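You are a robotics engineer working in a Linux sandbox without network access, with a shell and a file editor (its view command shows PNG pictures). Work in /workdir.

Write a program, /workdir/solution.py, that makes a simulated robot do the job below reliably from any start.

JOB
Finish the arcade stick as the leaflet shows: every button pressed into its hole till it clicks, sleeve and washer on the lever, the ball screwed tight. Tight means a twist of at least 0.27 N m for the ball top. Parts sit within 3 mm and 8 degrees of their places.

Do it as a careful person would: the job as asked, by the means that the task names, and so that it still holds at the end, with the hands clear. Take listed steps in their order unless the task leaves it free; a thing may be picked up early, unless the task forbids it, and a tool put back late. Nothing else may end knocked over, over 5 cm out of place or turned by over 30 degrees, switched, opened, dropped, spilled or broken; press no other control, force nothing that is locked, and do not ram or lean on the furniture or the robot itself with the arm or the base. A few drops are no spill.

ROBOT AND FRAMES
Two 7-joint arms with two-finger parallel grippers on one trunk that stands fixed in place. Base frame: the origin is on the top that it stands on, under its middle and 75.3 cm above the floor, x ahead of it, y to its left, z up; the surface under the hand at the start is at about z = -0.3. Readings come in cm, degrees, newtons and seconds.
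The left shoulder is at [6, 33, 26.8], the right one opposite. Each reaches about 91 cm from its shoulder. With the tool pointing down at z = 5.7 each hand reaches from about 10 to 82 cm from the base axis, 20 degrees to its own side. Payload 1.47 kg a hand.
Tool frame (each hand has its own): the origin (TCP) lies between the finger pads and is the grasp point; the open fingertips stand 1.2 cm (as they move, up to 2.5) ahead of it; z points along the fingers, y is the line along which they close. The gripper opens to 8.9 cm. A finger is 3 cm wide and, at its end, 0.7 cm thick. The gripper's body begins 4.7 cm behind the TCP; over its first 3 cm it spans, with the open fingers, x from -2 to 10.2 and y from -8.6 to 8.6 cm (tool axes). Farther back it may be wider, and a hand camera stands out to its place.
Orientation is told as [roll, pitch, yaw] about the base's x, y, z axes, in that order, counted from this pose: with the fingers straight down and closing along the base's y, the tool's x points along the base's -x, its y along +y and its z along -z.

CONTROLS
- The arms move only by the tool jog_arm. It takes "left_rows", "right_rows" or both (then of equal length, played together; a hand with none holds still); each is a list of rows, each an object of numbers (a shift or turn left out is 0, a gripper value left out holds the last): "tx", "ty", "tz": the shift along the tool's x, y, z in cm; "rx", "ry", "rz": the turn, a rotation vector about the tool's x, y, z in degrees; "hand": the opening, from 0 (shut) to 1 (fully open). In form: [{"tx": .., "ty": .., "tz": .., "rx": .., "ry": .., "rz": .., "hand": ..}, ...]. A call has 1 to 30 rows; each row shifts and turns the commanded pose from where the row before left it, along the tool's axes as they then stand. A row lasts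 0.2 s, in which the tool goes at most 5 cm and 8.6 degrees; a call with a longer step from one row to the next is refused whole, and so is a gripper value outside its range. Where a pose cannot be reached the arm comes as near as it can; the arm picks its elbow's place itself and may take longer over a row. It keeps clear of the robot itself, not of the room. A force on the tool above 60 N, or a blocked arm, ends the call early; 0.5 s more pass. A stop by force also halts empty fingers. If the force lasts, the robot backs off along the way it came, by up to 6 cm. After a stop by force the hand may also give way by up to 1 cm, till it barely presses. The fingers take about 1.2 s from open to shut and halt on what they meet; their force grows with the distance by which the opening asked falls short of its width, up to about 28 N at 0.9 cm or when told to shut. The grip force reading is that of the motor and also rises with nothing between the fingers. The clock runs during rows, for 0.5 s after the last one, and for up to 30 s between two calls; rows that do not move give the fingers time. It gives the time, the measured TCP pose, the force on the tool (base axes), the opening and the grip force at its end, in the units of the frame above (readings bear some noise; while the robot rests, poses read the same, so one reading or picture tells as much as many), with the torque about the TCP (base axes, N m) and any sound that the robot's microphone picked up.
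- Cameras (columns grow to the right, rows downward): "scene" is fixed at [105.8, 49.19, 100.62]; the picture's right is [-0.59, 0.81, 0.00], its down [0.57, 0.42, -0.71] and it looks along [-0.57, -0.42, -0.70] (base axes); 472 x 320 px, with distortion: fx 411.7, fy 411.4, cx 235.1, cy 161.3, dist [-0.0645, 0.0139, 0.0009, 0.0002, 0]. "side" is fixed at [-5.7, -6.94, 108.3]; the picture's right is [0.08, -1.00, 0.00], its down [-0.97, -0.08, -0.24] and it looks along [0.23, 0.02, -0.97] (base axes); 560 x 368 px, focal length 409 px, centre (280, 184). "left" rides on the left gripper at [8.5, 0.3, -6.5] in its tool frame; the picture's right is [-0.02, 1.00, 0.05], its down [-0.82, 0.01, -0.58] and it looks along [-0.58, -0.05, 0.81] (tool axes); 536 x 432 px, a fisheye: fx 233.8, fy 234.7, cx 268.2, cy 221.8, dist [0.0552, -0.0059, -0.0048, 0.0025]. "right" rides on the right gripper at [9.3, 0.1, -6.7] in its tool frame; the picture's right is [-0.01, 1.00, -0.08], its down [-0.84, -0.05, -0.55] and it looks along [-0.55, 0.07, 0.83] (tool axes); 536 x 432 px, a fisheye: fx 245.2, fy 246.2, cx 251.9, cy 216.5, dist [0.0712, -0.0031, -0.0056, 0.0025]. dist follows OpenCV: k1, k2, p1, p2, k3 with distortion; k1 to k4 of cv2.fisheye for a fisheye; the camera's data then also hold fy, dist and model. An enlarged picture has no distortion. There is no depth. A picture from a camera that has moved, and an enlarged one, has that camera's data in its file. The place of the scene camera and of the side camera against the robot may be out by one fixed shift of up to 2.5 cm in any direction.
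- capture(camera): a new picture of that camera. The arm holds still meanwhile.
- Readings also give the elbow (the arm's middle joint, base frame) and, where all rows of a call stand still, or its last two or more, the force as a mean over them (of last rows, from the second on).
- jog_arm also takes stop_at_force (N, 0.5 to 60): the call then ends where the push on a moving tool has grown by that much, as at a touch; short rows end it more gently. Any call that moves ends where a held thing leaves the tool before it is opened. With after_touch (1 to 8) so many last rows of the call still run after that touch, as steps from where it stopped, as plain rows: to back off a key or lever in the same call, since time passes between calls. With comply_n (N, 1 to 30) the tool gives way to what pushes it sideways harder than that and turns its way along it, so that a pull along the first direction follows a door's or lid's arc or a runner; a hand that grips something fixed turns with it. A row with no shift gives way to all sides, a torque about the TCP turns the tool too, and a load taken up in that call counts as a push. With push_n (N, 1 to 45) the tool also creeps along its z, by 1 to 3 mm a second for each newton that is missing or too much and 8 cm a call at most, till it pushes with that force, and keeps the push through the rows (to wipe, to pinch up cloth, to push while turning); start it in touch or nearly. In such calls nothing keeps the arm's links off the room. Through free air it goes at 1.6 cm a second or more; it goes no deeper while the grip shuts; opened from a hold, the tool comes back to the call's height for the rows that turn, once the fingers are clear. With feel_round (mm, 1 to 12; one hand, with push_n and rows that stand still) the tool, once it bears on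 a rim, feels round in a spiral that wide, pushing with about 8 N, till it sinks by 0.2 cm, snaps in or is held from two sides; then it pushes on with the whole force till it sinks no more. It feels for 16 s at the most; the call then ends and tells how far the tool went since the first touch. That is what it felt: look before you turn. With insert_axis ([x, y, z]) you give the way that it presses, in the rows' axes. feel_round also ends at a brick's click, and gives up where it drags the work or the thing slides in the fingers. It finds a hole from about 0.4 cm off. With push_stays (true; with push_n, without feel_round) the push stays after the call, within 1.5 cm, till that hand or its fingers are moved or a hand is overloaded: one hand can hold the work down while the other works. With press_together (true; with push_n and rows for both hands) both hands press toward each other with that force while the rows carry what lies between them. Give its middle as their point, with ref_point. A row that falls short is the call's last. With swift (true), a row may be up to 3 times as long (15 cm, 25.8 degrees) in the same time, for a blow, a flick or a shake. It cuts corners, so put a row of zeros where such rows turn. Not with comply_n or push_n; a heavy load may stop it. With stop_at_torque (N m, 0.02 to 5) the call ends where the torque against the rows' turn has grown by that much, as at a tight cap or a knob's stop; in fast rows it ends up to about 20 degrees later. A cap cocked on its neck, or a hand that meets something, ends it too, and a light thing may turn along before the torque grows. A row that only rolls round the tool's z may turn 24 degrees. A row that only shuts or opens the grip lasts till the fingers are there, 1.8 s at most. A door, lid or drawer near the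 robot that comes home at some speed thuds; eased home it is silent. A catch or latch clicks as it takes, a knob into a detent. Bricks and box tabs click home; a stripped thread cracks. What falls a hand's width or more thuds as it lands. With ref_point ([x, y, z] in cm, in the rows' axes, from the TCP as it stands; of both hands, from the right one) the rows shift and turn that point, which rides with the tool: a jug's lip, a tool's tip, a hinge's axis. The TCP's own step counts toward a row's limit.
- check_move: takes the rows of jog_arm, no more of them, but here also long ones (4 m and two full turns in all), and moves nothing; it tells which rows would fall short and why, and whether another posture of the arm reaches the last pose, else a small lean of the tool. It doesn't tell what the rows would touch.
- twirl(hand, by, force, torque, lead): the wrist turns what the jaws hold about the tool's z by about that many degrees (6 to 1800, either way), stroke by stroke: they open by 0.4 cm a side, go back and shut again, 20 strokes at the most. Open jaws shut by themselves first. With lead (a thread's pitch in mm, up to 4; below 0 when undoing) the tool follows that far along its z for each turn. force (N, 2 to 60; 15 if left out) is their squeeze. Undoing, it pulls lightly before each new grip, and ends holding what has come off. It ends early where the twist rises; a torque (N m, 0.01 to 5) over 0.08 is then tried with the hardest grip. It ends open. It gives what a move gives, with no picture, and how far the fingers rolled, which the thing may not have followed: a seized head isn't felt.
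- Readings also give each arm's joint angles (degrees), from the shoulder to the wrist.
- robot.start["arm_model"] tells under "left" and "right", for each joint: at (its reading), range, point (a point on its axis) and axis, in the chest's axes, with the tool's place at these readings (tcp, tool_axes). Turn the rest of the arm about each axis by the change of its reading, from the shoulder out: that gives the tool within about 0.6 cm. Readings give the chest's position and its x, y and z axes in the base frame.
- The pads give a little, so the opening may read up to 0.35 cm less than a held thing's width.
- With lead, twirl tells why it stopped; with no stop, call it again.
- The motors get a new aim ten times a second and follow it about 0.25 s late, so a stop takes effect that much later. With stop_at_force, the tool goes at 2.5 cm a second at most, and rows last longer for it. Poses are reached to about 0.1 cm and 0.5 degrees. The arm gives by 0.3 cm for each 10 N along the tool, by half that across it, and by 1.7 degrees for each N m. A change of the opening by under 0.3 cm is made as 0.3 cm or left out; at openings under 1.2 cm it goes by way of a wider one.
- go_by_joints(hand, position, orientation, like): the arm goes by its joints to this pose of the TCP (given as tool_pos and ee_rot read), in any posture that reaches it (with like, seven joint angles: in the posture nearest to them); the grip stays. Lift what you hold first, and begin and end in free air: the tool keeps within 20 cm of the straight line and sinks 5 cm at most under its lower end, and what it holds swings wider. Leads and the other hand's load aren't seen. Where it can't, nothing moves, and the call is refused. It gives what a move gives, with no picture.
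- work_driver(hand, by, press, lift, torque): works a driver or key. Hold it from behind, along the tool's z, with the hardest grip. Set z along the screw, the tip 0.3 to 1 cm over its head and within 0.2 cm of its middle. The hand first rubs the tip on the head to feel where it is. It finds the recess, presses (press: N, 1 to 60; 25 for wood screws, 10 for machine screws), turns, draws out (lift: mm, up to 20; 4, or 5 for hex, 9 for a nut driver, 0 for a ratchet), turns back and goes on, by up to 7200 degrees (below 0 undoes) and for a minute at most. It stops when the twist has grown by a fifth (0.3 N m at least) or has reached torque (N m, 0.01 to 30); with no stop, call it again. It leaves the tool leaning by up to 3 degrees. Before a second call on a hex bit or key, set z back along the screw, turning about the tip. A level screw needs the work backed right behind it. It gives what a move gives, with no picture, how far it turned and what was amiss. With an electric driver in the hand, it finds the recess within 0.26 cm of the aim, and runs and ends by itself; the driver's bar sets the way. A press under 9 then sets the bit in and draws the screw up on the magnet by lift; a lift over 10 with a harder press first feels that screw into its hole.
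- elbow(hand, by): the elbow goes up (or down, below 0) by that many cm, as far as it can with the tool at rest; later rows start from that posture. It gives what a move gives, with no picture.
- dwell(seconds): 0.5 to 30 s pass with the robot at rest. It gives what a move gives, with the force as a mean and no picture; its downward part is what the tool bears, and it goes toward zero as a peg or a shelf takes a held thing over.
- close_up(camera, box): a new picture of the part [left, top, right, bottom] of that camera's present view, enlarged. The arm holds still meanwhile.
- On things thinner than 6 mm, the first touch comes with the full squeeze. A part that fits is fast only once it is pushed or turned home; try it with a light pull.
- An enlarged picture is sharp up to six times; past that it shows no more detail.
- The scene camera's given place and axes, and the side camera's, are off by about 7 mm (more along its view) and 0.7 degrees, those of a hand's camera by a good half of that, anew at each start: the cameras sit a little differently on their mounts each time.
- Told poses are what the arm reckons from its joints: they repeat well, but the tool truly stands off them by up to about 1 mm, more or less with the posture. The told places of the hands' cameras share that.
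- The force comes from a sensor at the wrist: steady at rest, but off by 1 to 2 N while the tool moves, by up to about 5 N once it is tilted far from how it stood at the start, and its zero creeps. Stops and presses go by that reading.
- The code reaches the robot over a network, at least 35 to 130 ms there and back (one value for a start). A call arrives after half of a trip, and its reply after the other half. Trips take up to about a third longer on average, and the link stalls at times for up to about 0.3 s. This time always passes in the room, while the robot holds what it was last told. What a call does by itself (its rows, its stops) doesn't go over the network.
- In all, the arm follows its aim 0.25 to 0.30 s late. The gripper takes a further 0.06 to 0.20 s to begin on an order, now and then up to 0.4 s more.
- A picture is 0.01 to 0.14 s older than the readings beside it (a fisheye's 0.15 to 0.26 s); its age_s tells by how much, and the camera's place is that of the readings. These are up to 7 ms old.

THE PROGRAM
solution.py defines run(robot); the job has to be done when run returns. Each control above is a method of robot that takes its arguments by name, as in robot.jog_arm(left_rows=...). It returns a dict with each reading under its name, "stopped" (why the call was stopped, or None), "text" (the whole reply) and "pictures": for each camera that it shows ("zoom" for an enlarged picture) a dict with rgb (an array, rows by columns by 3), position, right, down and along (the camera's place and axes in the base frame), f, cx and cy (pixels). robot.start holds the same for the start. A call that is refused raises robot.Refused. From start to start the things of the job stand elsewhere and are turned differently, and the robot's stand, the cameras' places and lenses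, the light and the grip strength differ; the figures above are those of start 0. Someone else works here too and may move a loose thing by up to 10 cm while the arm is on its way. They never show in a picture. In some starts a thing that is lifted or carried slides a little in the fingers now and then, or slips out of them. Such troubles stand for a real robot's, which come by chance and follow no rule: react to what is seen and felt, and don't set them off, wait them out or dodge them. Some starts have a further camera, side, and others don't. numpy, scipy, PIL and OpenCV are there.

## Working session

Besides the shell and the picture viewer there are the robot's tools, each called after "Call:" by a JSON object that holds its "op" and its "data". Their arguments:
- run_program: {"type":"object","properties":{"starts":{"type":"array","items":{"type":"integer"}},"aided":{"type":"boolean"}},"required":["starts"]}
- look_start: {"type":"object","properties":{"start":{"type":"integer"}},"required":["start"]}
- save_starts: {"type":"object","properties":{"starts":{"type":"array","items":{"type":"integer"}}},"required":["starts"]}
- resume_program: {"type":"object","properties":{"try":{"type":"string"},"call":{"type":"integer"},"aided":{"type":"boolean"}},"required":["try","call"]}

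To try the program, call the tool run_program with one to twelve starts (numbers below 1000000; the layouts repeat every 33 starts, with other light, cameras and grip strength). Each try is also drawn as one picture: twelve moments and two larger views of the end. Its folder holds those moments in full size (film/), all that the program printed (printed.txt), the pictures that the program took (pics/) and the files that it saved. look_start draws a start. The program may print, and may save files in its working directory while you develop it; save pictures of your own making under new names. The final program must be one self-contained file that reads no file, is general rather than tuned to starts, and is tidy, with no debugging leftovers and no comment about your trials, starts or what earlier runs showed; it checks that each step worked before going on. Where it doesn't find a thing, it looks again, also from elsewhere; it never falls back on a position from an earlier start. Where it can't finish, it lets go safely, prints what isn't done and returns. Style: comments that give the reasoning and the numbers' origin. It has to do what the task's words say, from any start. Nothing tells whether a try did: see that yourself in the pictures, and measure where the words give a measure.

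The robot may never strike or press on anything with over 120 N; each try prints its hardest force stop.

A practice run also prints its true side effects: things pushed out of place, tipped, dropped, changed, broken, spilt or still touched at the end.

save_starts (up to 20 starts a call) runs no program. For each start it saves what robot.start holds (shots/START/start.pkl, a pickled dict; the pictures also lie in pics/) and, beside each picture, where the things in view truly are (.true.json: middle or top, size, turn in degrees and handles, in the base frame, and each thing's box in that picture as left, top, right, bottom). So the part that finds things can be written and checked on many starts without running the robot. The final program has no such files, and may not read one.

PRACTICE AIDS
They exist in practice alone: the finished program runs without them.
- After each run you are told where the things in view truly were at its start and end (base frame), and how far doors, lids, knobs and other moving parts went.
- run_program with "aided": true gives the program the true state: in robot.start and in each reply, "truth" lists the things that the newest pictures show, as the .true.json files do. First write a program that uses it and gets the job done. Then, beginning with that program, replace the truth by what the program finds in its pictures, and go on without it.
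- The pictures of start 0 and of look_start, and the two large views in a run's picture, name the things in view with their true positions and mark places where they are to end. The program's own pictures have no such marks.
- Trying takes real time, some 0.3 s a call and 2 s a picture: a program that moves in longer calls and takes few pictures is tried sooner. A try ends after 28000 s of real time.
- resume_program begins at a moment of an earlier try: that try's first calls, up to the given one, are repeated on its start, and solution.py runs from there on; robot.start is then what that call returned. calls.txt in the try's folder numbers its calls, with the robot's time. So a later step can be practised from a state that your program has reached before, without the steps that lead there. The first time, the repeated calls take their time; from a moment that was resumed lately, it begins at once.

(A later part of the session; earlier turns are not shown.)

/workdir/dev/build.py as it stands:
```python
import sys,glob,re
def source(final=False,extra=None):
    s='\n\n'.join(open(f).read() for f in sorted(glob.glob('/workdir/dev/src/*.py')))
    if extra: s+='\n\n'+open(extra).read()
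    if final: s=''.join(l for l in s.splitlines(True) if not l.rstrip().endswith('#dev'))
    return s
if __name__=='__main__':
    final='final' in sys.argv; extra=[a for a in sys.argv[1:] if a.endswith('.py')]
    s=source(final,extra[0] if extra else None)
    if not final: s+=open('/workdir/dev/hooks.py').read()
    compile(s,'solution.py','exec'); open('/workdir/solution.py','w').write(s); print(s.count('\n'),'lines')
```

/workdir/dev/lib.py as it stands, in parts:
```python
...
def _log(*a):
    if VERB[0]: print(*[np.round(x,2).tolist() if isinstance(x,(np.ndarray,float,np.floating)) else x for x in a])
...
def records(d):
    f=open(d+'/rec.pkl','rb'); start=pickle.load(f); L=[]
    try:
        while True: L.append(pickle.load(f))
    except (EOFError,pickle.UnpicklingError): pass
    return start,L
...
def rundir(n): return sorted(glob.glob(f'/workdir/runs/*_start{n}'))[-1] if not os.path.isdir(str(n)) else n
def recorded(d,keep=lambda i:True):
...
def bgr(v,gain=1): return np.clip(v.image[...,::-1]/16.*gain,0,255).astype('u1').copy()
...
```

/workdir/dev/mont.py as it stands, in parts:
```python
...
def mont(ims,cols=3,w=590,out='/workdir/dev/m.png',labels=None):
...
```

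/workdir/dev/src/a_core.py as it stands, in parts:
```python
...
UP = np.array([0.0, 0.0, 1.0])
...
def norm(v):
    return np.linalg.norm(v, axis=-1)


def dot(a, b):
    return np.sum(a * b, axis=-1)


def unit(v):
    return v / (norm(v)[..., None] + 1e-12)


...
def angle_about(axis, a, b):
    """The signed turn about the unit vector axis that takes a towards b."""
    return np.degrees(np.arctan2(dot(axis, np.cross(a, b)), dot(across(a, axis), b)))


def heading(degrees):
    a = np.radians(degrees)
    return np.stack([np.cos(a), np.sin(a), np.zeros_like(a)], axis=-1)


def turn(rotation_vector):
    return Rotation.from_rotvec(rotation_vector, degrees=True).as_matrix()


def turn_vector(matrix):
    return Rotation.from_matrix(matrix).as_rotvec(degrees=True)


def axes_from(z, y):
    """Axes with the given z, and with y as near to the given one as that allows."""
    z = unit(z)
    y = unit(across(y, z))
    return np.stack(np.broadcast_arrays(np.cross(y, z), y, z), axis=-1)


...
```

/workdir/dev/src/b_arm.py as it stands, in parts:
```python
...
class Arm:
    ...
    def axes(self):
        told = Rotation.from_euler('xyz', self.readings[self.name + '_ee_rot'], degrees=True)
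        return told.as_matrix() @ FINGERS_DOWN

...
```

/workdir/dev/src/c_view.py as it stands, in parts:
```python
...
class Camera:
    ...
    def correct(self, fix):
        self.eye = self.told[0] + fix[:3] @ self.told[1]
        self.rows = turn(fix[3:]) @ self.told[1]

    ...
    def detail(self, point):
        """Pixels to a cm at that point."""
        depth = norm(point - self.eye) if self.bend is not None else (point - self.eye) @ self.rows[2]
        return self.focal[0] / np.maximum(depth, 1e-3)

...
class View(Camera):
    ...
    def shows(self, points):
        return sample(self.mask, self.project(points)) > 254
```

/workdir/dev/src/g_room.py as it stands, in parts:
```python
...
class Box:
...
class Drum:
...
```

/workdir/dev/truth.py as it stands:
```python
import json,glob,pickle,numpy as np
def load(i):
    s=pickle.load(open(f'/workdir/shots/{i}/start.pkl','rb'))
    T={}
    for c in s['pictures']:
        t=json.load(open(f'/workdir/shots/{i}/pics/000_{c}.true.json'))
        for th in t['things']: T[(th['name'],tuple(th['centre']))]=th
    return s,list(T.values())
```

Call:
{"op": "run_program", "data": {"starts": [38,41,57,55,33,61], "aided": true}}

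```text
start 38: the program ran to its end; ended at 83 s after 149 calls; force stops 0; side effects: none; picture: runs/012_start38/film.png
truly, at the start (base frame, cm): arcade stick case middle [60.2, 14.8, 4.5], turned 100.0 degrees; shaft sleeve middle [49.7, 32.7, 1.9], turned 32.0 degrees; dust washer middle [46.4, 33.8, 2.0], turned -65.0 degrees; large red pushbutton middle [69.5, -19.2, 1.2], turned 63.0 degrees; large yellow pushbutton middle [50.5, -15.1, 1.3], turned -71.0 degrees; large green pushbutton middle [46.5, 17.9, 2.1], turned 14.0 degrees; large blue pushbutton middle [72.9, -7.7, 2.1], turned -1.0 degrees; large blue pushbutton middle [57.2, 39.4, 2.1], turned 96.0 degrees; large red pushbutton middle [61.7, -8.0, 2.1], turned 17.0 degrees; large yellow pushbutton middle [70.6, 40.8, 2.1], turned -147.0 degrees; large green pushbutton middle [73.4, 24.2, 2.1], turned 61.0 degrees; small white pushbutton middle [57.7, 29.5, 2.1], turned -97.0 degrees; small orange pushbutton middle [81.1, -17.0, 1.2], turned -78.0 degrees; small orange pushbutton middle [55.5, 43.2, 2.1], turned 26.0 degrees; small white pushbutton middle [49.1, -20.6, 1.3], turned 155.0 degrees; ball top middle [35.9, 45.6, 1.5], turned -41.0 degrees
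truly, at the end (base frame, cm): arcade stick case middle [60.2, 14.8, 4.5], turned 100.0 degrees; shaft sleeve middle [49.7, 32.7, 1.9], turned 32.0 degrees; dust washer middle [46.4, 33.8, 2.0], turned -65.0 degrees; large red pushbutton middle [69.5, -19.2, 1.2], turned 63.0 degrees; large yellow pushbutton middle [50.5, -15.1, 1.3], turned -71.0 degrees; large green pushbutton middle [46.5, 17.9, 2.1], turned 14.0 degrees; large blue pushbutton middle [72.9, -7.7, 2.1], turned -1.0 degrees; large blue pushbutton middle [57.2, 39.4, 2.1], turned 96.0 degrees; large red pushbutton middle [61.7, -8.0, 2.1], turned 17.0 degrees; large yellow pushbutton middle [70.6, 40.8, 2.1], turned -147.0 degrees; large green pushbutton middle [73.4, 24.2, 2.1], turned 61.0 degrees; small white pushbutton middle [57.7, 29.5, 2.1], turned -97.0 degrees; small orange pushbutton middle [81.1, -17.0, 1.2], turned -78.0 degrees; small orange pushbutton middle [55.5, 43.2, 2.1], turned 26.0 degrees; small white pushbutton middle [49.1, -20.6, 1.3], turned 155.0 degrees; ball top middle [35.9, 45.6, 1.5], turned -41.0 degrees

start 41: the program ran to its end; ended at 90 s after 146 calls; force stops 0; side effects: none; picture: runs/012_start41/film.png
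truly, at the start (base frame, cm): arcade stick case middle [42.2, -24.6, 4.3], turned 59.0 degrees; shaft sleeve middle [67.0, -22.7, 0.5], turned 22.0 degrees; dust washer middle [47.0, 0.0, 1.6], turned 80.0 degrees; large red pushbutton middle [32.7, -61.2, 0.9], turned 136.0 degrees; large yellow pushbutton middle [46.3, -49.6, 1.7], turned -140.0 degrees; large green pushbutton middle [15.2, -38.8, 0.7], turned 149.0 degrees; large blue pushbutton middle [59.8, -10.2, 1.7], turned 34.0 degrees; large blue pushbutton middle [29.4, -50.4, 1.7], turned -116.0 degrees; large red pushbutton middle [48.5, -5.8, 1.7], turned -178.0 degrees; large yellow pushbutton middle [73.3, -11.6, 0.7], turned 26.0 degrees; large green pushbutton middle [15.1, -49.6, 1.1], turned 169.0 degrees; small white pushbutton middle [55.4, -14.3, 1.7], turned 20.0 degrees; small orange pushbutton middle [31.0, -35.4, 1.7], turned -168.0 degrees; small orange pushbutton middle [46.1, 13.3, 0.6], turned -117.0 degrees; small white pushbutton middle [53.3, -30.1, 1.7], turned 150.0 degrees; ball top middle [60.9, -27.0, 2.0], turned 36.0 degrees
truly, at the end (base frame, cm): arcade stick case middle [42.2, -24.6, 4.3], turned 59.0 degrees; shaft sleeve middle [67.0, -22.7, 0.5], turned 22.0 degrees; dust washer middle [47.0, 0.0, 1.6], turned 80.0 degrees; large red pushbutton middle [32.7, -61.2, 0.9], turned 136.0 degrees; large yellow pushbutton middle [46.3, -49.6, 1.7], turned -140.0 degrees; large green pushbutton middle [15.2, -38.8, 0.7], turned 149.0 degrees; large blue pushbutton middle [59.8, -10.2, 1.7], turned 34.0 degrees; large blue pushbutton middle [29.4, -50.4, 1.7], turned -116.0 degrees; large red pushbutton middle [48.5, -5.8, 1.7], turned -178.0 degrees; large yellow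 pushbutton middle [73.3, -11.6, 0.7], turned 26.0 degrees; large green pushbutton middle [15.1, -49.6, 1.1], turned 169.0 degrees; small white pushbutton middle [55.4, -14.3, 1.7], turned 20.0 degrees; small orange pushbutton middle [31.0, -35.4, 1.7], turned -168.0 degrees; small orange pushbutton middle [46.1, 13.3, 0.6], turned -117.0 degrees; small white pushbutton middle [53.3, -30.1, 1.7], turned 150.0 degrees; ball top middle [60.9, -27.0, 2.0], turned 36.0 degrees

start 57: the program ran to its end; ended at 88 s after 142 calls; force stops 0; side effects: none; picture: runs/012_start57/film.png
truly, at the start (base frame, cm): arcade stick case middle [45.4, 9.6, 3.9], turned 98.0 degrees; shaft sleeve middle [33.1, 0.8, -0.2], turned -78.0 degrees; dust washer middle [34.6, 29.4, 1.4], turned 77.0 degrees; large red pushbutton middle [50.8, 35.8, 1.4], turned -180.0 degrees; large yellow pushbutton middle [43.8, 30.6, 1.4], turned -61.0 degrees; large green pushbutton middle [66.9, 18.7, 0.5], turned -22.0 degrees; large blue pushbutton middle [61.8, -0.5, 1.4], turned 55.0 degrees; large blue pushbutton middle [34.5, -23.9, 0.5], turned 177.0 degrees; large red pushbutton middle [50.5, 45.2, 0.5], turned 145.0 degrees; large yellow pushbutton middle [66.4, -6.6, 1.4], turned 18.0 degrees; large green pushbutton middle [50.9, -11.2, 1.4], turned -77.0 degrees; small white pushbutton middle [46.5, -22.5, 1.4], turned -29.0 degrees; small orange pushbutton middle [52.2, 25.8, 1.4], turned -104.0 degrees; small orange pushbutton middle [57.5, -20.9, 1.4], turned 2.0 degrees; small white pushbutton middle [63.0, 9.8, 1.4], turned -142.0 degrees; ball top middle [26.3, 34.2, 0.8], turned 10.0 degrees
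truly, at the end (base frame, cm): arcade stick case middle [45.4, 9.6, 3.9], turned 98.0 degrees; shaft sleeve middle [33.3, 0.0, -0.2], turned -47.0 degrees; dust washer middle [34.6, 29.4, 1.4], turned 77.0 degrees; large red pushbutton middle [50.8, 35.8, 1.4], turned -180.0 degrees; large yellow pushbutton middle [43.8, 30.6, 1.4], turned -61.0 degrees; large green pushbutton middle [66.9, 18.7, 0.5], turned -22.0 degrees; large blue pushbutton middle [61.8, -0.5, 1.4], turned 55.0 degrees; large blue pushbutton middle [34.5, -23.9, 0.5], turned 177.0 degrees; large red pushbutton middle [50.5, 45.2, 0.5], turned 145.0 degrees; large yellow pushbutton middle [66.4, -6.6, 1.4], turned 18.0 degrees; large green pushbutton middle [50.9, -11.2, 1.4], turned -77.0 degrees; small white pushbutton middle [46.5, -22.5, 1.4], turned -29.0 degrees; small orange pushbutton middle [52.2, 25.8, 1.4], turned -104.0 degrees; small orange pushbutton middle [57.5, -20.9, 1.4], turned 2.0 degrees; small white pushbutton middle [63.0, 9.8, 1.4], turned -142.0 degrees; ball top middle [26.3, 34.2, 0.8], turned 10.0 degrees

start 55: the program ran to its end; ended at 94 s after 146 calls; force stops 0; side effects: none; picture: runs/012_start55/film.png
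truly, at the start (base frame, cm): arcade stick case middle [57.5, 11.3, 4.9], turned 103.0 degrees; shaft sleeve middle [52.3, 40.2, 2.1], turned -33.0 degrees; dust washer middle [45.1, 31.4, 2.2], turned 112.0 degrees; large red pushbutton middle [46.7, -28.4, 1.3], turned -22.0 degrees; large yellow pushbutton middle [60.8, 32.8, 2.3], turned 71.0 degrees; large green pushbutton middle [73.8, 11.7, 2.3], turned 160.0 degrees; large blue pushbutton middle [72.4, -6.7, 2.3], turned 102.0 degrees; large blue pushbutton middle [46.3, 40.8, 2.3], turned 2.0 degrees; large red pushbutton middle [59.7, 43.2, 2.3], turned 79.0 degrees; large yellow pushbutton middle [68.0, -19.8, 2.3], turned -15.0 degrees; large green pushbutton middle [48.7, -18.5, 2.3], turned -28.0 degrees; small white pushbutton middle [71.9, 29.4, 2.3], turned 84.0 degrees; small orange pushbutton middle [72.5, -21.6, 2.3], turned 132.0 degrees; small orange pushbutton middle [67.9, 25.8, 2.3], turned -1.0 degrees; small white pushbutton middle [47.1, -3.0, 2.3], turned -88.0 degrees; ball top middle [35.0, 35.5, 1.6], turned 60.0 degrees
truly, at the end (base frame, cm): arcade stick case middle [57.5, 11.3, 4.9], turned 103.0 degrees; shaft sleeve middle [52.3, 40.2, 2.1], turned -33.0 degrees; dust washer middle [45.1, 31.4, 2.2], turned 112.0 degrees; large red pushbutton middle [46.7, -28.4, 1.3], turned -22.0 degrees; large yellow pushbutton middle [60.8, 32.8, 2.3], turned 71.0 degrees; large green pushbutton middle [73.8, 11.7, 2.3], turned 160.0 degrees; large blue pushbutton middle [72.4, -6.7, 2.3], turned 102.0 degrees; large blue pushbutton middle [46.3, 40.8, 2.3], turned 2.0 degrees; large red pushbutton middle [59.7, 43.2, 2.3], turned 79.0 degrees; large yellow pushbutton middle [68.0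, -19.8, 2.3], turned -15.0 degrees; large green pushbutton middle [48.7, -18.5, 2.3], turned -28.0 degrees; small white pushbutton middle [71.9, 29.4, 2.3], turned 84.0 degrees; small orange pushbutton middle [72.5, -21.6, 2.3], turned 132.0 degrees; small orange pushbutton middle [67.9, 25.8, 2.3], turned -1.0 degrees; small white pushbutton middle [47.1, -3.0, 2.3], turned -88.0 degrees; ball top middle [35.0, 35.5, 1.6], turned 60.0 degrees

start 33: the program ran to its end; ended at 103 s after 137 calls; force stops 0; side effects: none; picture: runs/012_start33/film.png
truly, at the start (base frame, cm): arcade stick case middle [32.8, -3.0, 4.6], turned -78.0 degrees; shaft sleeve middle [23.5, -34.8, 1.8], turned 27.0 degrees; dust washer middle [44.5, -24.7, 1.9], turned -92.0 degrees; large red pushbutton middle [50.5, 29.9, 1.0], turned 127.0 degrees; large yellow pushbutton middle [30.4, -20.2, 2.0], turned 62.0 degrees; large green pushbutton middle [13.0, -11.1, 1.0], turned 99.0 degrees; large blue pushbutton middle [44.7, -16.6, 2.0], turned -43.0 degrees; large blue pushbutton middle [46.3, 36.4, 1.0], turned -44.0 degrees; large red pushbutton middle [34.6, -35.6, 2.0], turned -144.0 degrees; large yellow pushbutton middle [13.5, -22.2, 1.0], turned -4.0 degrees; large green pushbutton middle [41.7, 23.6, 2.0], turned 140.0 degrees; small white pushbutton middle [19.5, 28.1, 2.0], turned -47.0 degrees; small orange pushbutton middle [33.0, -23.5, 2.0], turned 57.0 degrees; small orange pushbutton middle [51.7, -36.1, 1.0], turned 12.0 degrees; small white pushbutton middle [24.7, 23.0, 2.0], turned -45.0 degrees; ball top middle [33.0, 21.4, 2.3], turned 146.0 degrees
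truly, at the end (base frame, cm): arcade stick case middle [32.8, -3.0, 4.6], turned -78.0 degrees; shaft sleeve middle [23.5, -34.8, 1.8], turned 27.0 degrees; dust washer middle [44.5, -24.7, 1.9], turned -92.0 degrees; large red pushbutton middle [50.5, 29.9, 1.0], turned 127.0 degrees; large yellow pushbutton middle [30.4, -20.2, 2.0], turned 62.0 degrees; large green pushbutton middle [13.0, -11.1, 1.0], turned 99.0 degrees; large blue pushbutton middle [44.7, -16.6, 2.0], turned -43.0 degrees; large blue pushbutton middle [46.3, 36.4, 1.0], turned -44.0 degrees; large red pushbutton middle [34.6, -35.6, 2.0], turned -144.0 degrees; large yellow pushbutton middle [13.5, -22.2, 1.0], turned -4.0 degrees; large green pushbutton middle [41.7, 23.6, 2.0], turned 140.0 degrees; small white pushbutton middle [19.5, 28.1, 2.0], turned -47.0 degrees; small orange pushbutton middle [33.0, -23.5, 2.0], turned 57.0 degrees; small orange pushbutton middle [51.7, -36.1, 1.0], turned 12.0 degrees; small white pushbutton middle [24.7, 23.0, 2.0], turned -45.0 degrees; ball top middle [33.0, 21.4, 2.3], turned 146.0 degrees

start 61: the program ran to its end; ended at 100 s after 145 calls; force stops 0; side effects: none; picture: runs/012_start61/film.png
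truly, at the start (base frame, cm): arcade stick case middle [44.5, 23.4, 4.4], turned 115.0 degrees; shaft sleeve middle [40.5, 7.4, 1.7], turned -106.0 degrees; dust washer middle [24.3, 39.9, 1.8], turned -60.0 degrees; large red pushbutton middle [51.8, -2.9, 1.9], turned -137.0 degrees; large yellow pushbutton middle [49.9, -12.0, 0.9], turned 175.0 degrees; large green pushbutton middle [29.8, 23.9, 1.9], turned -61.0 degrees; large blue pushbutton middle [56.8, 0.9, 1.9], turned 126.0 degrees; large blue pushbutton middle [67.0, -2.3, 0.9], turned 67.0 degrees; large red pushbutton middle [45.9, 47.1, 1.9], turned 147.0 degrees; large yellow pushbutton middle [19.3, 52.5, 1.1], turned 113.0 degrees; large green pushbutton middle [57.7, 12.5, 1.9], turned 70.0 degrees; small white pushbutton middle [52.8, 35.0, 1.9], turned -153.0 degrees; small orange pushbutton middle [30.6, 44.5, 1.9], turned -140.0 degrees; small orange pushbutton middle [66.9, 4.8, 1.9], turned 143.0 degrees; small white pushbutton middle [46.8, 6.2, 1.9], turned 16.0 degrees; ball top middle [40.8, 44.7, 2.2], turned 154.0 degrees
truly, at the end (base frame, cm): arcade stick case middle [44.5, 23.4, 4.4], turned 115.0 degrees; shaft sleeve middle [40.5, 7.4, 1.7], turned -106.0 degrees; dust washer middle [24.3, 39.9, 1.8], turned -60.0 degrees; large red pushbutton middle [51.8, -2.9, 1.9], turned -137.0 degrees; large yellow pushbutton middle [49.9, -12.0, 0.9], turned 175.0 degrees; large green pushbutton middle [29.8, 23.9, 1.9], turned -61.0 degrees; large blue pushbutton middle [56.8, 0.9, 1.9], turned 126.0 degrees; large blue pushbutton middle [67.0, -2.3, 0.9], turned 67.0 degrees; large red pushbutton middle [45.9, 47.1, 1.9], turned 147.0 degrees; large yellow pushbutton middle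 [19.3, 52.5, 1.1], turned 113.0 degrees; large green pushbutton middle [57.7, 12.5, 1.9], turned 70.0 degrees; small white pushbutton middle [52.8, 35.0, 1.9], turned -153.0 degrees; small orange pushbutton middle [30.6, 44.5, 1.9], turned -140.0 degrees; small orange pushbutton middle [66.9, 4.8, 1.9], turned 143.0 degrees; small white pushbutton middle [46.8, 6.2, 1.9], turned 16.0 degrees; ball top middle [40.8, 44.7, 2.2], turned 154.0 degrees
```

```bash
cd /workdir; tail -n 8 runs/012*/log.txt | cut -c1-200; du -sh runs/012*
```

```text
==> runs/012_start33/log.txt <==
[137] real 115.57 cpu 3.0

==> runs/012_start38/log.txt <==
[149] real 112.3 cpu 3.4

==> runs/012_start41/log.txt <==
[146] real 115.86 cpu 3.28

==> runs/012_start55/log.txt <==
[146] real 119.06 cpu 3.35

==> runs/012_start57/log.txt <==
[142] real 115.41 cpu 3.2

==> runs/012_start61/log.txt <==
[145] real 117.49 cpu 3.3
71M	runs/012_start33
76M	runs/012_start38
76M	runs/012_start41
79M	runs/012_start55
82M	runs/012_start57
75M	runs/012_start61
```

```bash
cd /workdir/dev && python3 - <<'E'
from lib import *
for n in (38,33):
  s,L=records(rundir(n)); st=dict(s); o=[]
  for name,k,r,dt,w in L:
    if name=='go_by_joints':
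        h=k['hand']+'_joint angles'; o.append((int(abs(np.array(k['like'])-st[h]).max()),round(r['time_s']-st['time_s'],1),round(float(abs(np.array(k['like'])-r[h]).max()),1)))
    st.update(r)
  print(sorted(o))
s,A,V=recorded(38)
F=[v for v in V if v.bend is not None]
Z=[v for v in V if v.bend is None][:9]
mont([bgr(v) for v in F[::2]+Z],5,380,labels=[f'{v.call} {v.grain:.1f}' for v in F[::2]+Z])
E
```

```text
[(14, 1.8, 0.6), (15, 1.8, 3.1), (32, 2.2, 3.3), (38, 1.8, 2.1), (44, 2.3, 1.2), (95, 3.6, 1.4), (101, 3.3, 1.4), (116, 3.1, 4.0), (117, 3.2, 4.6), (140, 3.9, 2.6), (141, 3.5, 1.2), (145, 4.1, 0.7), (154, 3.7, 1.3), (159, 4.7, 2.6), (160, 4.5, 3.6)]
[(16, 1.3, 3.3), (17, 2.3, 2.8), (40, 3.5, 0.7), (51, 2.6, 4.4), (93, 3.8, 1.2), (118, 4.0, 3.7), (140, 3.6, 1.3), (147, 3.8, 1.5), (149, 4.4, 0.4), (154, 4.6, 1.5), (162, 3.9, 5.1), (193, 5.4, 0.7), (213, 5.8, 2.3), (252, 6.4, 2.9), (317, 7.8, 1.0)]
```

View /workdir/dev/m.png

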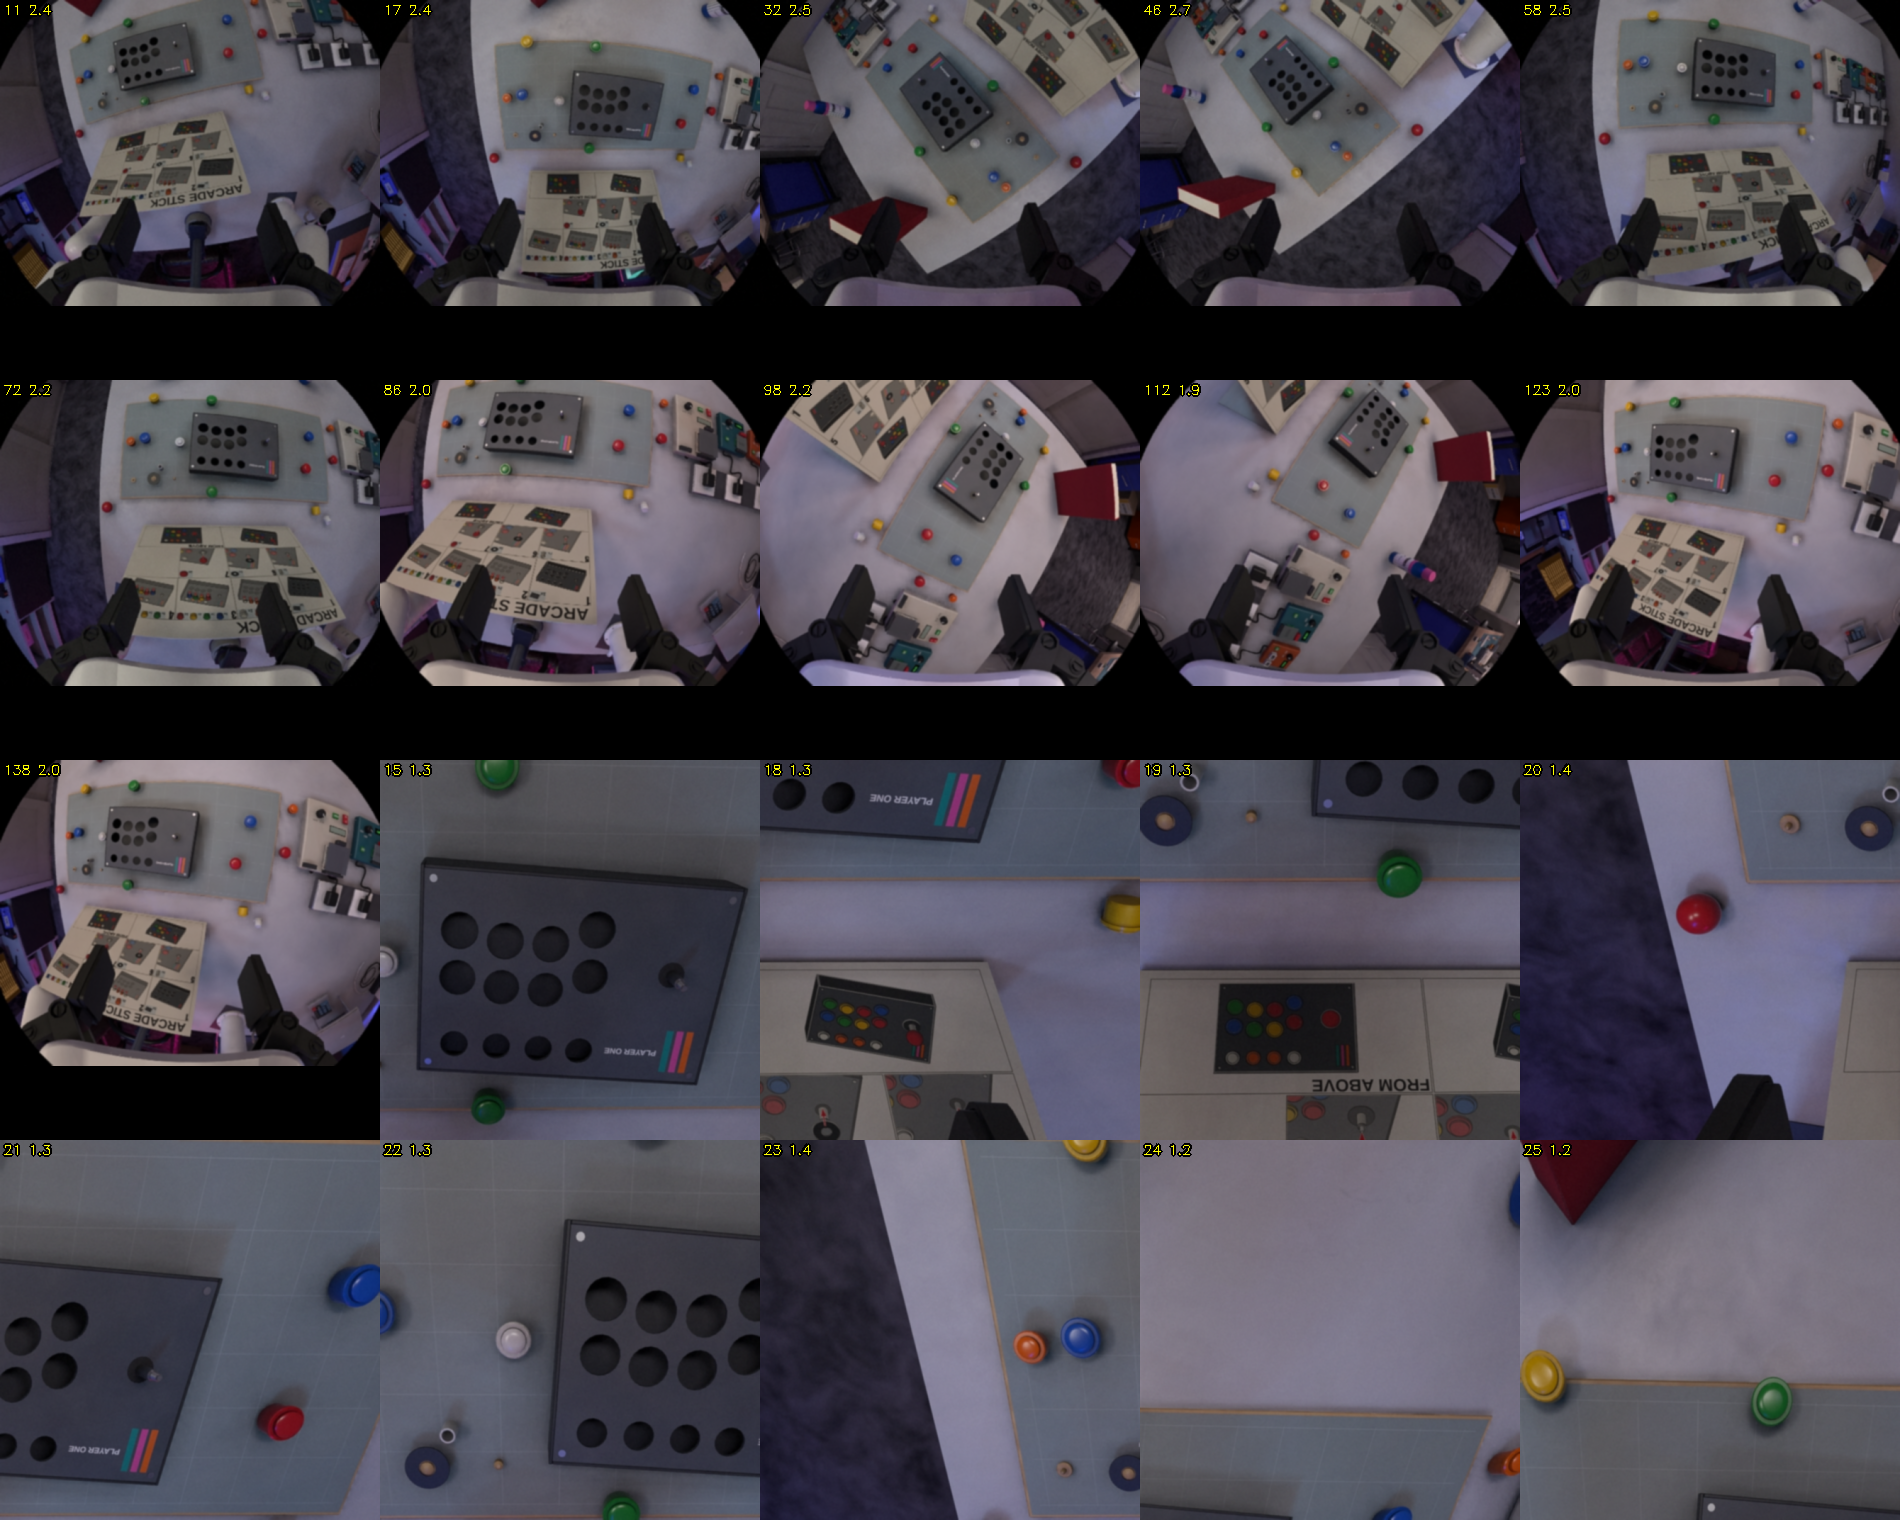

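```bash
cd /workdir/dev && cat > src/d_edges.py <<'E'
# ------------------------------------------------------------------------------------ edges
# Things are measured by laying their outline over the edges in the pictures.  An outline is points
# and the tangents there, which run anticlockwise round the inside as the camera sees it.

# From red, green and blue to brightness and two colour differences.  These count double, since a
# shadow changes them little.
OPPONENT = (unit(np.array([[1.0, 1, 1], [1, -1, 0], [1, 1, -2]])) * [[1], [2], [2]]).T


def circle(middle, radius, count):
    spokes = heading(np.arange(count) * 360 / count)
    return middle + radius * spokes, np.cross(UP, spokes)


def rectangle(middle, half, spacing):
    corners = middle + np.array([(-1, -1, 0), (1, -1, 0), (1, 1, 0), (-1, 1, 0)]) * (*half, 0)
    sides = []
    for a, b in zip(corners, np.roll(corners, -1, axis=0)):
        points = np.linspace(a, b, int(norm(b - a) / spacing) + 3)[1:-1]
        sides.append((points, np.broadcast_to(unit(b - a), points.shape)))
    return join(sides)


def join(tuples):
    return tuple(np.concatenate(arrays) for arrays in zip(*tuples))


def grid(middle, axes, half, step):
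    """Points of a plane as the rows and columns of an image."""
    x, y = (np.arange(-round(h / step), round(h / step) + 1) * step for h in half)
    return middle + x[:, None] * axes[:, 0] + y[:, None, None] * axes[:, 1]


def gradient(image):
    """The change from pixel to pixel, along the rows (real) and down the columns (imaginary)."""
    return (cv2.Scharr(image, -1, 1, 0) + 1j * cv2.Scharr(image, -1, 0, 1)) / 32


def blur(field, sigma):
    return ndimage.gaussian_filter(field, sigma, truncate=2.5)


def find_edges(view, points, tangents, reach, brighter=0):
    """Looks across an outline, up to reach to either side, for the strongest edge.

    brighter is 1 where the outside has to be the brighter, -1 the inside, and 0 for any edge.
    Returns the outward normals, how far along them the edges lie, and their weights, 0 to 1.
    """
    normals = unit(np.cross(tangents, view.eye - points))
    step = max(0.6 / view.detail(points.mean(axis=0)), reach / 14)
    count = max(round(reach / step), 2)
    offsets = np.arange(-count - 2, count + 3) * step
    lines = points[:, None] + offsets[:, None] * normals[:, None]
    along = np.array([-2, 0, 2])[:, None, None, None] * step * tangents[:, None]
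    colours = view.colours(lines + along).mean(axis=0) @ OPPONENT
    change = colours[:, 2:] - colours[:, :-2]
    brighter = np.reshape(brighter, (-1, 1))
    strength = np.where(brighter == 0, norm(change) / 1.5, brighter * change[..., 0])
    before, at, after = strength[:, :-2], strength[:, 1:-1], strength[:, 2:]
    peaks = np.where((at > before) & (at >= after), np.maximum(at, 0), 0)
    offsets = offsets[2:-2]
    best = np.arange(len(points)), np.argmax(peaks * (1 - 0.5 * (offsets / offsets[0]) ** 2), axis=1)
    curve = np.maximum(2 * at - before - after, 1e-6)[best]
    between = np.clip((after - before)[best] / (2 * curve), -0.5, 0.5)
    weights = peaks[best] ** 2 / (peaks[best] ** 2 + (2.5 * view.grain) ** 2)
    return normals, offsets[best[1]] + step * between, weights * view.shows(points)


def solve(rows, offsets, weights, spread, doubts, drift=0.0):
    """The step of the unknowns that best explains the edges' offsets, heedless of stray edges.

    rows tell how each offset depends on the unknowns.  doubts tell how far these may be off their
    first guess, from which they have moved by drift so far.
    """
    pull, step = (spread / np.array(doubts)) ** 2, np.zeros(rows.shape[1])
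    for width in (3, 2, 1.5, 1, 1):
        trust = weights / (1 + ((offsets - rows @ step) / (width * spread)) ** 2) ** 2
        step = np.linalg.solve((rows.T * trust) @ rows + np.diag(pull),
                               rows.T @ (trust * offsets) - pull * drift)
    return step


def match(views, plane, outlines):
    """Slides flat outlines (points, tangents, brighter) over a plane as the views show it.

    Returns the share of the best one that lies on edges, its index, and its place on the plane.
    """
    step = norm(plane[0, 1] - plane[0, 0])
    field, seen = 0, 0
    for view in views:
        slope, shown = gradient(view.colours(plane).max(axis=2)), view.shows(plane)
        field, seen = field + shown * slope / (np.abs(slope) + view.grain), seen + shown
    shape = [cv2.getOptimalDFTSize(n) for n in field.shape]
    spectrum = np.fft.fft2(blur(field / np.maximum(seen, np.max(seen) / 2 + 0.5), 0.7), shape)
    results = []
    for index, (points, tangents, brighter) in enumerate(outlines):
        stamp = np.zeros(shape, complex)
        column, row = np.round(points[:, :2] / step).astype(int).T
        np.add.at(stamp, (row, column), brighter * (tangents[:, 1] - 1j * tangents[:, 0]))
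        score = np.fft.ifft2(spectrum * np.fft.fft2(stamp).conj()).real
        score = score[:plane.shape[0], :plane.shape[1]] / np.abs(brighter).sum()
        results.append((score.max(), index, plane.reshape(-1, 3)[score.argmax()]))
    return max(results, key=lambda result: result[0])
E
cat > src/e_case.py <<'E'
# ------------------------------------------------------------------------------------ the case
# Sizes of the case and the parts were measured in enlarged pictures.  A kit may be some percent
# larger or smaller as a whole; that scale is taken from the case.  The case's frame lies in the
# middle of its panel, with x away from the lever and y towards the row of small holes.

CASE_HALF, CASE_HEIGHT = np.array([12.215, 8.39]), 4.37
MAT_THICKNESS = 0.95
# The holes in the order of the leaflet's steps: small ones, upper row, lower row.
HOLES = np.array([(x, y, 0) for ys in ((5.73,) * 4, (-0.753, 0.582, 0.582, 0.015),
                                       (-4.47, -3.134, -3.134, -3.709))
                  for x, y in zip((-1.34, 2.10, 5.635, 9.163), ys)])
HOLE_RADII = np.repeat([1.108, 1.402], [4, 8])
LEVER, LEVER_HEIGHT = np.array([-7.837, -1.327, 0]), 3.3
STRIPES, STRIPE_HALF = np.array([(x, 5.36, 0) for x in (-10.44, -9.57, -8.72)]), (0.31, 1.92)


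def panel_outline(filled):
    """The panel's points, tangents and brighter side: holes, the logo's stripes, then the rim."""
    pieces = [(circle(hole, radius, 20), -1 if i in filled else 1)
              for i, (hole, radius) in enumerate(zip(HOLES, HOLE_RADII))]
    pieces += [(rectangle(stripe, STRIPE_HALF, 0.7), -1) for stripe in STRIPES]
    pieces += [(rectangle(0, CASE_HALF, 1.0), 1)]
    return join((*piece, np.full(len(piece[0]), brighter)) for piece, brighter in pieces)


class Case:
    def __init__(self):
        # The robot stands on the same table, so this height is right to a cm or so.
        self.middle = (MAT_THICKNESS + CASE_HEIGHT - 0.5) * UP
        self.axes, self.scale = np.eye(3), 1.0
        self.filled = set()  # holes with a button in them

    def at(self, points):
        return self.middle + self.scale * points @ self.axes.T

    @property
    def foot(self):
        return self.middle[2] - CASE_HEIGHT * self.scale

    def solids(self):
        half = np.append(CASE_HALF, CASE_HEIGHT / 2) * self.scale
        return [Box(self.middle - half[2] * UP, self.axes, half),
                Drum(self.at(LEVER + LEVER_HEIGHT / 2 * UP), UP, 0.4, LEVER_HEIGHT * self.scale)]

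    def search(self, views, near, half):
        """Looks for the panel, turned any way, round a place; True if it was found."""
        points, tangents, brighter = panel_outline(self.filled)
        turns = turn(np.arange(0, 360, 3.0)[:, None] * UP)
        plane = grid(np.append(near[:2], self.middle[2]), np.eye(3), half, 0.3)
        score, best, place = match(
            views, plane, [(self.scale * points @ t.T, tangents @ t.T, brighter) for t in turns])
        _log('case search', score, place, best * 3)  #dev
        if score > 0.28:  # the panel scores about 0.5, other things under 0.2
            self.middle, self.axes = place, turns[best]
        return score > 0.28

    def edges(self, view, reach):
        points, tangents, brighter = panel_outline(self.filled)
        rim = np.any(np.abs(points[:, :2]) > CASE_HALF - 0.01, axis=1)
        covered = np.any(norm(points[:, None] - HOLES[list(self.filled)]) < 2.3, axis=1)
        points, tangents = self.at(points), tangents @ self.axes.T
        # The near rim has the case's equally dark wall behind it.
        near = rim & (dot(np.cross(tangents, UP), view.eye - points) > -1)
        normals, offsets, weights = find_edges(view, points, tangents, reach, brighter)
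        counted = ~(near | covered) & view.shows(points)
        return points[counted], normals[counted], offsets[counted], weights[counted]

    def fit(self, views, reaches, doubts, cameras=()):
        """Fits shift, yaw and scale to the views, and with them the given arms' camera mounts.

        Returns the share of the outline that lies on edges.
        """
        drift = np.concatenate([np.zeros(5)] + [arm.lens_fix for arm in cameras])
        # The mounts are told to about 0.4 cm and 0.4 degrees.
        doubts = np.append(doubts, np.full(6 * len(cameras), 0.4))
        for reach in reaches:
            equations = []
            for view in views:
                view.correct(view.arm.lens_fix)
                points, normals, offsets, weights = self.edges(view, reach)
                spokes = points - self.middle
                mount = np.hstack([-normals @ view.rows.T,
                                   np.radians(np.cross(points - view.eye, normals)) @ view.rows.T])
                rows = np.column_stack([normals, np.radians(np.cross(spokes, normals)[:, 2]),
                                        dot(spokes, normals),
                                        *[mount * (arm is view.arm) for arm in cameras]])
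                sharp = min(view.detail(self.middle) / 15, 1) ** 2
                equations.append((rows, offsets, weights * sharp, np.full(len(rows), sharp)))
            rows, offsets, weights, most = join(equations)
            step = solve(rows, offsets, weights, reach / 3, doubts, drift)
            drift += step
            self.middle, self.axes = self.middle + step[:3], turn(step[3] * UP) @ self.axes
            self.scale *= 1 + step[4]
            for arm, fix in zip(cameras, drift[5:].reshape(-1, 6)):
                arm.lens_fix = fix.copy()
        return np.sum(weights * (np.abs(offsets - rows @ step) < 0.06)) / max(most.sum(), 25)
E
cat > t_case.py <<'E'
from lib import *
def calib(n,verbose=True):
    s,A,V=recorded(n); T=[t for t in s['truth'] if 'case' in t['name']][0]
    c=Case(); t=time.time(); c.search(V[:1],V[0].eye,(35,55)); t1=time.time()
    W=[v for v in V if v.shows(c.at(HOLES)).mean()>.5 and v.bend is None]
    sc=c.fit(W,(1.2,1,.6,.3,.15,.1),(2,2,1,5,.05),A)
    for v in V: v.correct(v.arm.lens_fix)
    if verbose:
      print(n,len(W),round(sc,2),c.middle,T['centre'],round(c.foot,2),T['foot_top_z'],round(angle_about(UP,heading(0),c.axes[:,0]),1),T['yaw'],round(c.scale*24.43,2),T['size'][0],A[0].lens_fix,A[1].lens_fix,round(t1-t,1),round(time.time()-t1,1))
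      import copy; o=[]
      for v in W:
        d=copy.copy(c); q=d.fit([v],(.3,.15,.1),(1,1,.01,2,1e-5)); o.append([*(d.middle-c.middle)*10,q])
      o=np.array(o); print('   per view mm rms',np.sqrt((o**2).mean(0)),abs(o).max(0),o[:,3].min())
    return s,A,V,c
if __name__=='__main__':
    for n in sys.argv[1:]: calib(n)
E
python3 t_case.py 38 41 57 55 33 61
```

```text
case search 0.65 [59.8, 14.79, 4.82] 99
38 22 0.93 [60.2  14.8   5.16] [60.2, 14.8, 4.5] 0.92 [0.8, 8.2] 100.3 100.0 23.67 23.7 [ 0.24 -0.4  -0.52  0.25  0.   -0.03] [ 0.35  0.12  0.73  0.51 -0.11  0.1 ] 0.2 0.4
   per view mm rms [0.28 0.24 0.05 0.98] [0.68 0.6  0.1  0.99] 0.9530125177410004
case search 0.53 [42.1, -24.78, 4.82] 60
41 23 0.97 [ 42.26 -24.69   4.8 ] [42.2, -24.6, 4.3] 0.35 [0.4, 8.1] 58.7 59.0 24.89 24.9 [ 0.02 -0.02  0.55 -0.34 -0.01  0.16] [ 0.41 -0.04  0.28 -0.55  0.44  0.14] 0.2 0.4
   per view mm rms [0.2  0.13 0.04 0.99] [0.62 0.25 0.1  1.  ] 0.950499298800778
case search 0.67 [45.39, 9.67, 4.82] 96
57 23 0.97 [45.37  9.66  4.45] [45.4, 9.6, 3.9] 0.16 [0.2, 7.7] 97.7 98.0 24.01 24.0 [ 0.05  0.48 -0.43 -0.27 -0.28  0.01] [ 0.09 -0.36 -0.47  0.15  0.15  0.22] 0.2 0.4
   per view mm rms [0.19 0.16 0.05 0.97] [0.46 0.36 0.14 0.99] 0.8246300718869992
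case search 0.46 [57.63, 12.31, 4.82] 105
55 23 0.94 [57.48 11.32  5.56] [57.5, 11.3, 4.9] 1.06 [1.0, 8.8] 103.0 103.0 25.17 25.2 [ 0.15 -0.36  0.23  0.06 -0.21  0.14] [ 0.32  0.24  0.01 -0.37  0.14 -0.07] 0.2 0.4
   per view mm rms [0.25 0.24 0.05 0.98] [0.83 0.66 0.11 1.  ] 0.9168450598678842
case search 0.51 [33.29, -3.34, 4.82] 282
33 25 0.77 [32.8  -3.08  5.08] [32.8, -3.0, 4.6] 0.59 [0.7, 8.5] -78.7 -78.0 25.07 25.0 [-0.24  0.62  0.54 -0.08  0.1  -0.41] [-0.36 -0.42  0.07  0.36  0.24 -0.06] 0.2 0.4
   per view mm rms [0.45 0.71 0.06 0.98] [1.16 2.41 0.16 1.  ] 0.9262795429913013
case search 0.56 [44.69, 24.65, 4.82] 117
61 23 0.95 [44.55 23.35  4.93] [44.5, 23.4, 4.4] 0.56 [0.6, 8.2] 115.2 115.0 24.44 24.4 [ 0.1  -0.06  0.54  0.02 -0.57 -0.08] [ 0.16  0.38  1.17  0.25 -0.17 -0.51] 0.3 0.4
   per view mm rms [0.21 0.15 0.04 0.98] [0.75 0.38 0.11 0.99] 0.9381779296696086
```

```bash
cd /workdir/dev && python3 - <<'E'
from t_case import *
import copy
s,A,V,c=calib(33,False)
for v in V:
    if v.shows(c.at(HOLES)).mean()>.5 and v.bend is None:
        d=copy.copy(c); q=d.fit([v],(.3,.15,.1),(1,1,1,2,1e-5)); print(v.call,v.arm.name[0],(d.middle-c.middle)*10,round(turn_vector(d.axes@c.axes.T)[2],2),round(q,2),v.eye.round())
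E
```

```text
case search 0.51 [33.29, -3.34, 4.82] 282
15 l [-0.03  2.21 -1.17] -0.18 0.95 [51.  1. 47.]
19 l [-0.55  1.48 -0.91] -0.26 0.99 [46.  7. 47.]
28 l [ 0.57  0.29 -0.35] -0.17 0.99 [49. 21. 47.]
33 l [ 1.11 -0.05 -0.22] -0.23 0.99 [42. 16. 47.]
41 l [ 0.33  0.3  -0.09] -0.21 0.98 [39. 22. 47.]
46 l [0.08 0.11 0.54] -0.18 0.98 [34. 28. 47.]
53 l [-0.18  0.93 -0.73] -0.12 0.96 [27. 23. 47.]
59 l [0.05 0.23 0.36] -0.15 0.96 [21. 18. 47.]
60 l [0.02 0.29 0.31] -0.14 0.99 [21. 18. 47.]
65 l [0.58 0.28 0.33] -0.18 0.96 [20.  4. 47.]
71 l [-0.11 -0.16  0.4 ] -0.22 0.97 [14. 11. 47.]
79 r [ 0.13 -0.44 -0.44] 0.14 0.99 [19. -7. 47.]
85 r [ 0.71 -0.12 -0.57] 0.09 1.0 [ 13. -12.  47.]
90 r [-0.34 -0.02  0.48] 0.05 0.99 [ 26. -27.  47.]
96 r [-1.03 -0.57  0.61] 0.0 1.0 [ 21. -21.  47.]
97 r [-0.79 -0.42  0.49] 0.13 0.99 [ 21. -21.  47.]
102 r [-0.11 -0.07  0.62] 0.03 0.98 [ 33. -29.  47.]
107 r [ 0.07 -0.77  0.54] 0.0 0.99 [ 27. -34.  47.]
113 r [-0.25  0.42 -0.35] 0.15 0.98 [ 44. -29.  47.]
117 r [-0.63  0.17 -0.07] 0.11 0.98 [ 38. -23.  47.]
118 r [-0.15  0.07 -0.01] 0.1 1.0 [ 38. -23.  47.]
126 r [-0.03  0.01  0.82] 0.08 1.0 [ 52. -10.  47.]
131 r [-0.08 -0.35  0.97] 0.04 1.0 [ 45. -15.  47.]
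```

```bash
cd /workdir/dev && cat > src/f_bench.py <<'E'
# ------------------------------------------------------------------------------------ the bench


def stereo(first, second, table):
    """Points in space from two views that differ by a level shift.

    Both are laid onto a plane just under the table, where whatever stands higher is shifted
    between them along the rows.
    """
    step, span = 0.2, 80  # about a fisheye's pixel at the table; enough for things 30 cm tall
    shift = second.eye - first.eye
    plane = grid(np.append(first.eye[:2], table - 3), axes_from(UP, np.cross(UP, shift)), (68, 56), step)
    images = [view.colours(plane) for view in (first, second)]
    matcher = cv2.StereoSGBM_create(0, span, 5, P1=200, P2=1200, disp12MaxDiff=1, uniquenessRatio=15,
                                    speckleWindowSize=30, speckleRange=2)
    apart = matcher.compute(*(image.astype(np.uint8) for image in images)) / 16 * step
    slope = gradient(images[0])
    # Only an edge that crosses the rows tells its shift.
    good = norm(slope.real) > np.maximum(1.5 * first.grain, 0.5 * norm(slope.imag))
    good &= (apart > 0) & first.shows(plane) & second.shows(plane - apart[..., None] * unit(shift))
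    share = apart[good] / (apart[good] + norm(shift))
    return plane[good] + share[:, None] * (first.eye - plane[good])


def standing_points(pairs, table):
    """Points on whatever stands on the bench, each one seen by three pairs of views."""
    clouds = [stereo(*pair, table) for pair in pairs]
    clouds = [cloud[cloud[:, 2] > table + 2] for cloud in clouds]
    points = np.unique(np.round(np.vstack(clouds) * 2), axis=0) / 2
    votes = sum(cKDTree(cloud).query(points, distance_upper_bound=0.7)[0] < 0.7 for cloud in clouds)
    return points[votes >= 3]
E
cat > t_cloud.py <<'E'
from t_case import *
ims=[]
for n in sys.argv[1:]:
    s,A,V,c=calib(n,False); F=[v for v in V if v.bend is not None][1:]; t=time.time()
    P=standing_points(list(zip(F[::2],F[1::2])),c.foot-.95); print(len(P),time.time()-t)
    pl=grid(c.middle*(1,1,0)+c.foot*UP,np.eye(3),(55,65),.2); S=np.array([np.where(v.shows(pl)[...,None],v.colours(pl),np.nan) for v in F[::2]])
    im=np.nan_to_num(np.nanmedian(S,0))[...,::-1].astype('u1').copy()
    P=P[np.argsort(P[:,2])]; uv=((P-pl[0,0])/.2)[:,:2]; col=cv2.applyColorMap(np.clip(P[:,2]*9,0,255).astype('u1'),cv2.COLORMAP_JET)[:,0]
    for u,k in zip(uv,col): cv2.circle(im,u.astype(int),1,k.tolist(),-1)
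    ims.append(im[::-1].copy())
mont(ims,3,551,labels=sys.argv[1:])
E
python3 -W ignore t_cloud.py 38 41 57 55 33 61
```

```text
case search 0.65 [59.8, 14.79, 4.82] 99
16078 2.5125064849853516
case search 0.53 [42.1, -24.78, 4.82] 60
17470 2.7403221130371094
case search 0.67 [45.39, 9.67, 4.82] 96
18826 2.808227300643921
case search 0.46 [57.63, 12.31, 4.82] 105
19005 2.785526990890503
case search 0.51 [33.29, -3.34, 4.82] 282
15212 2.7114040851593018
case search 0.56 [44.69, 24.65, 4.82] 117
17405 2.9532814025878906
```

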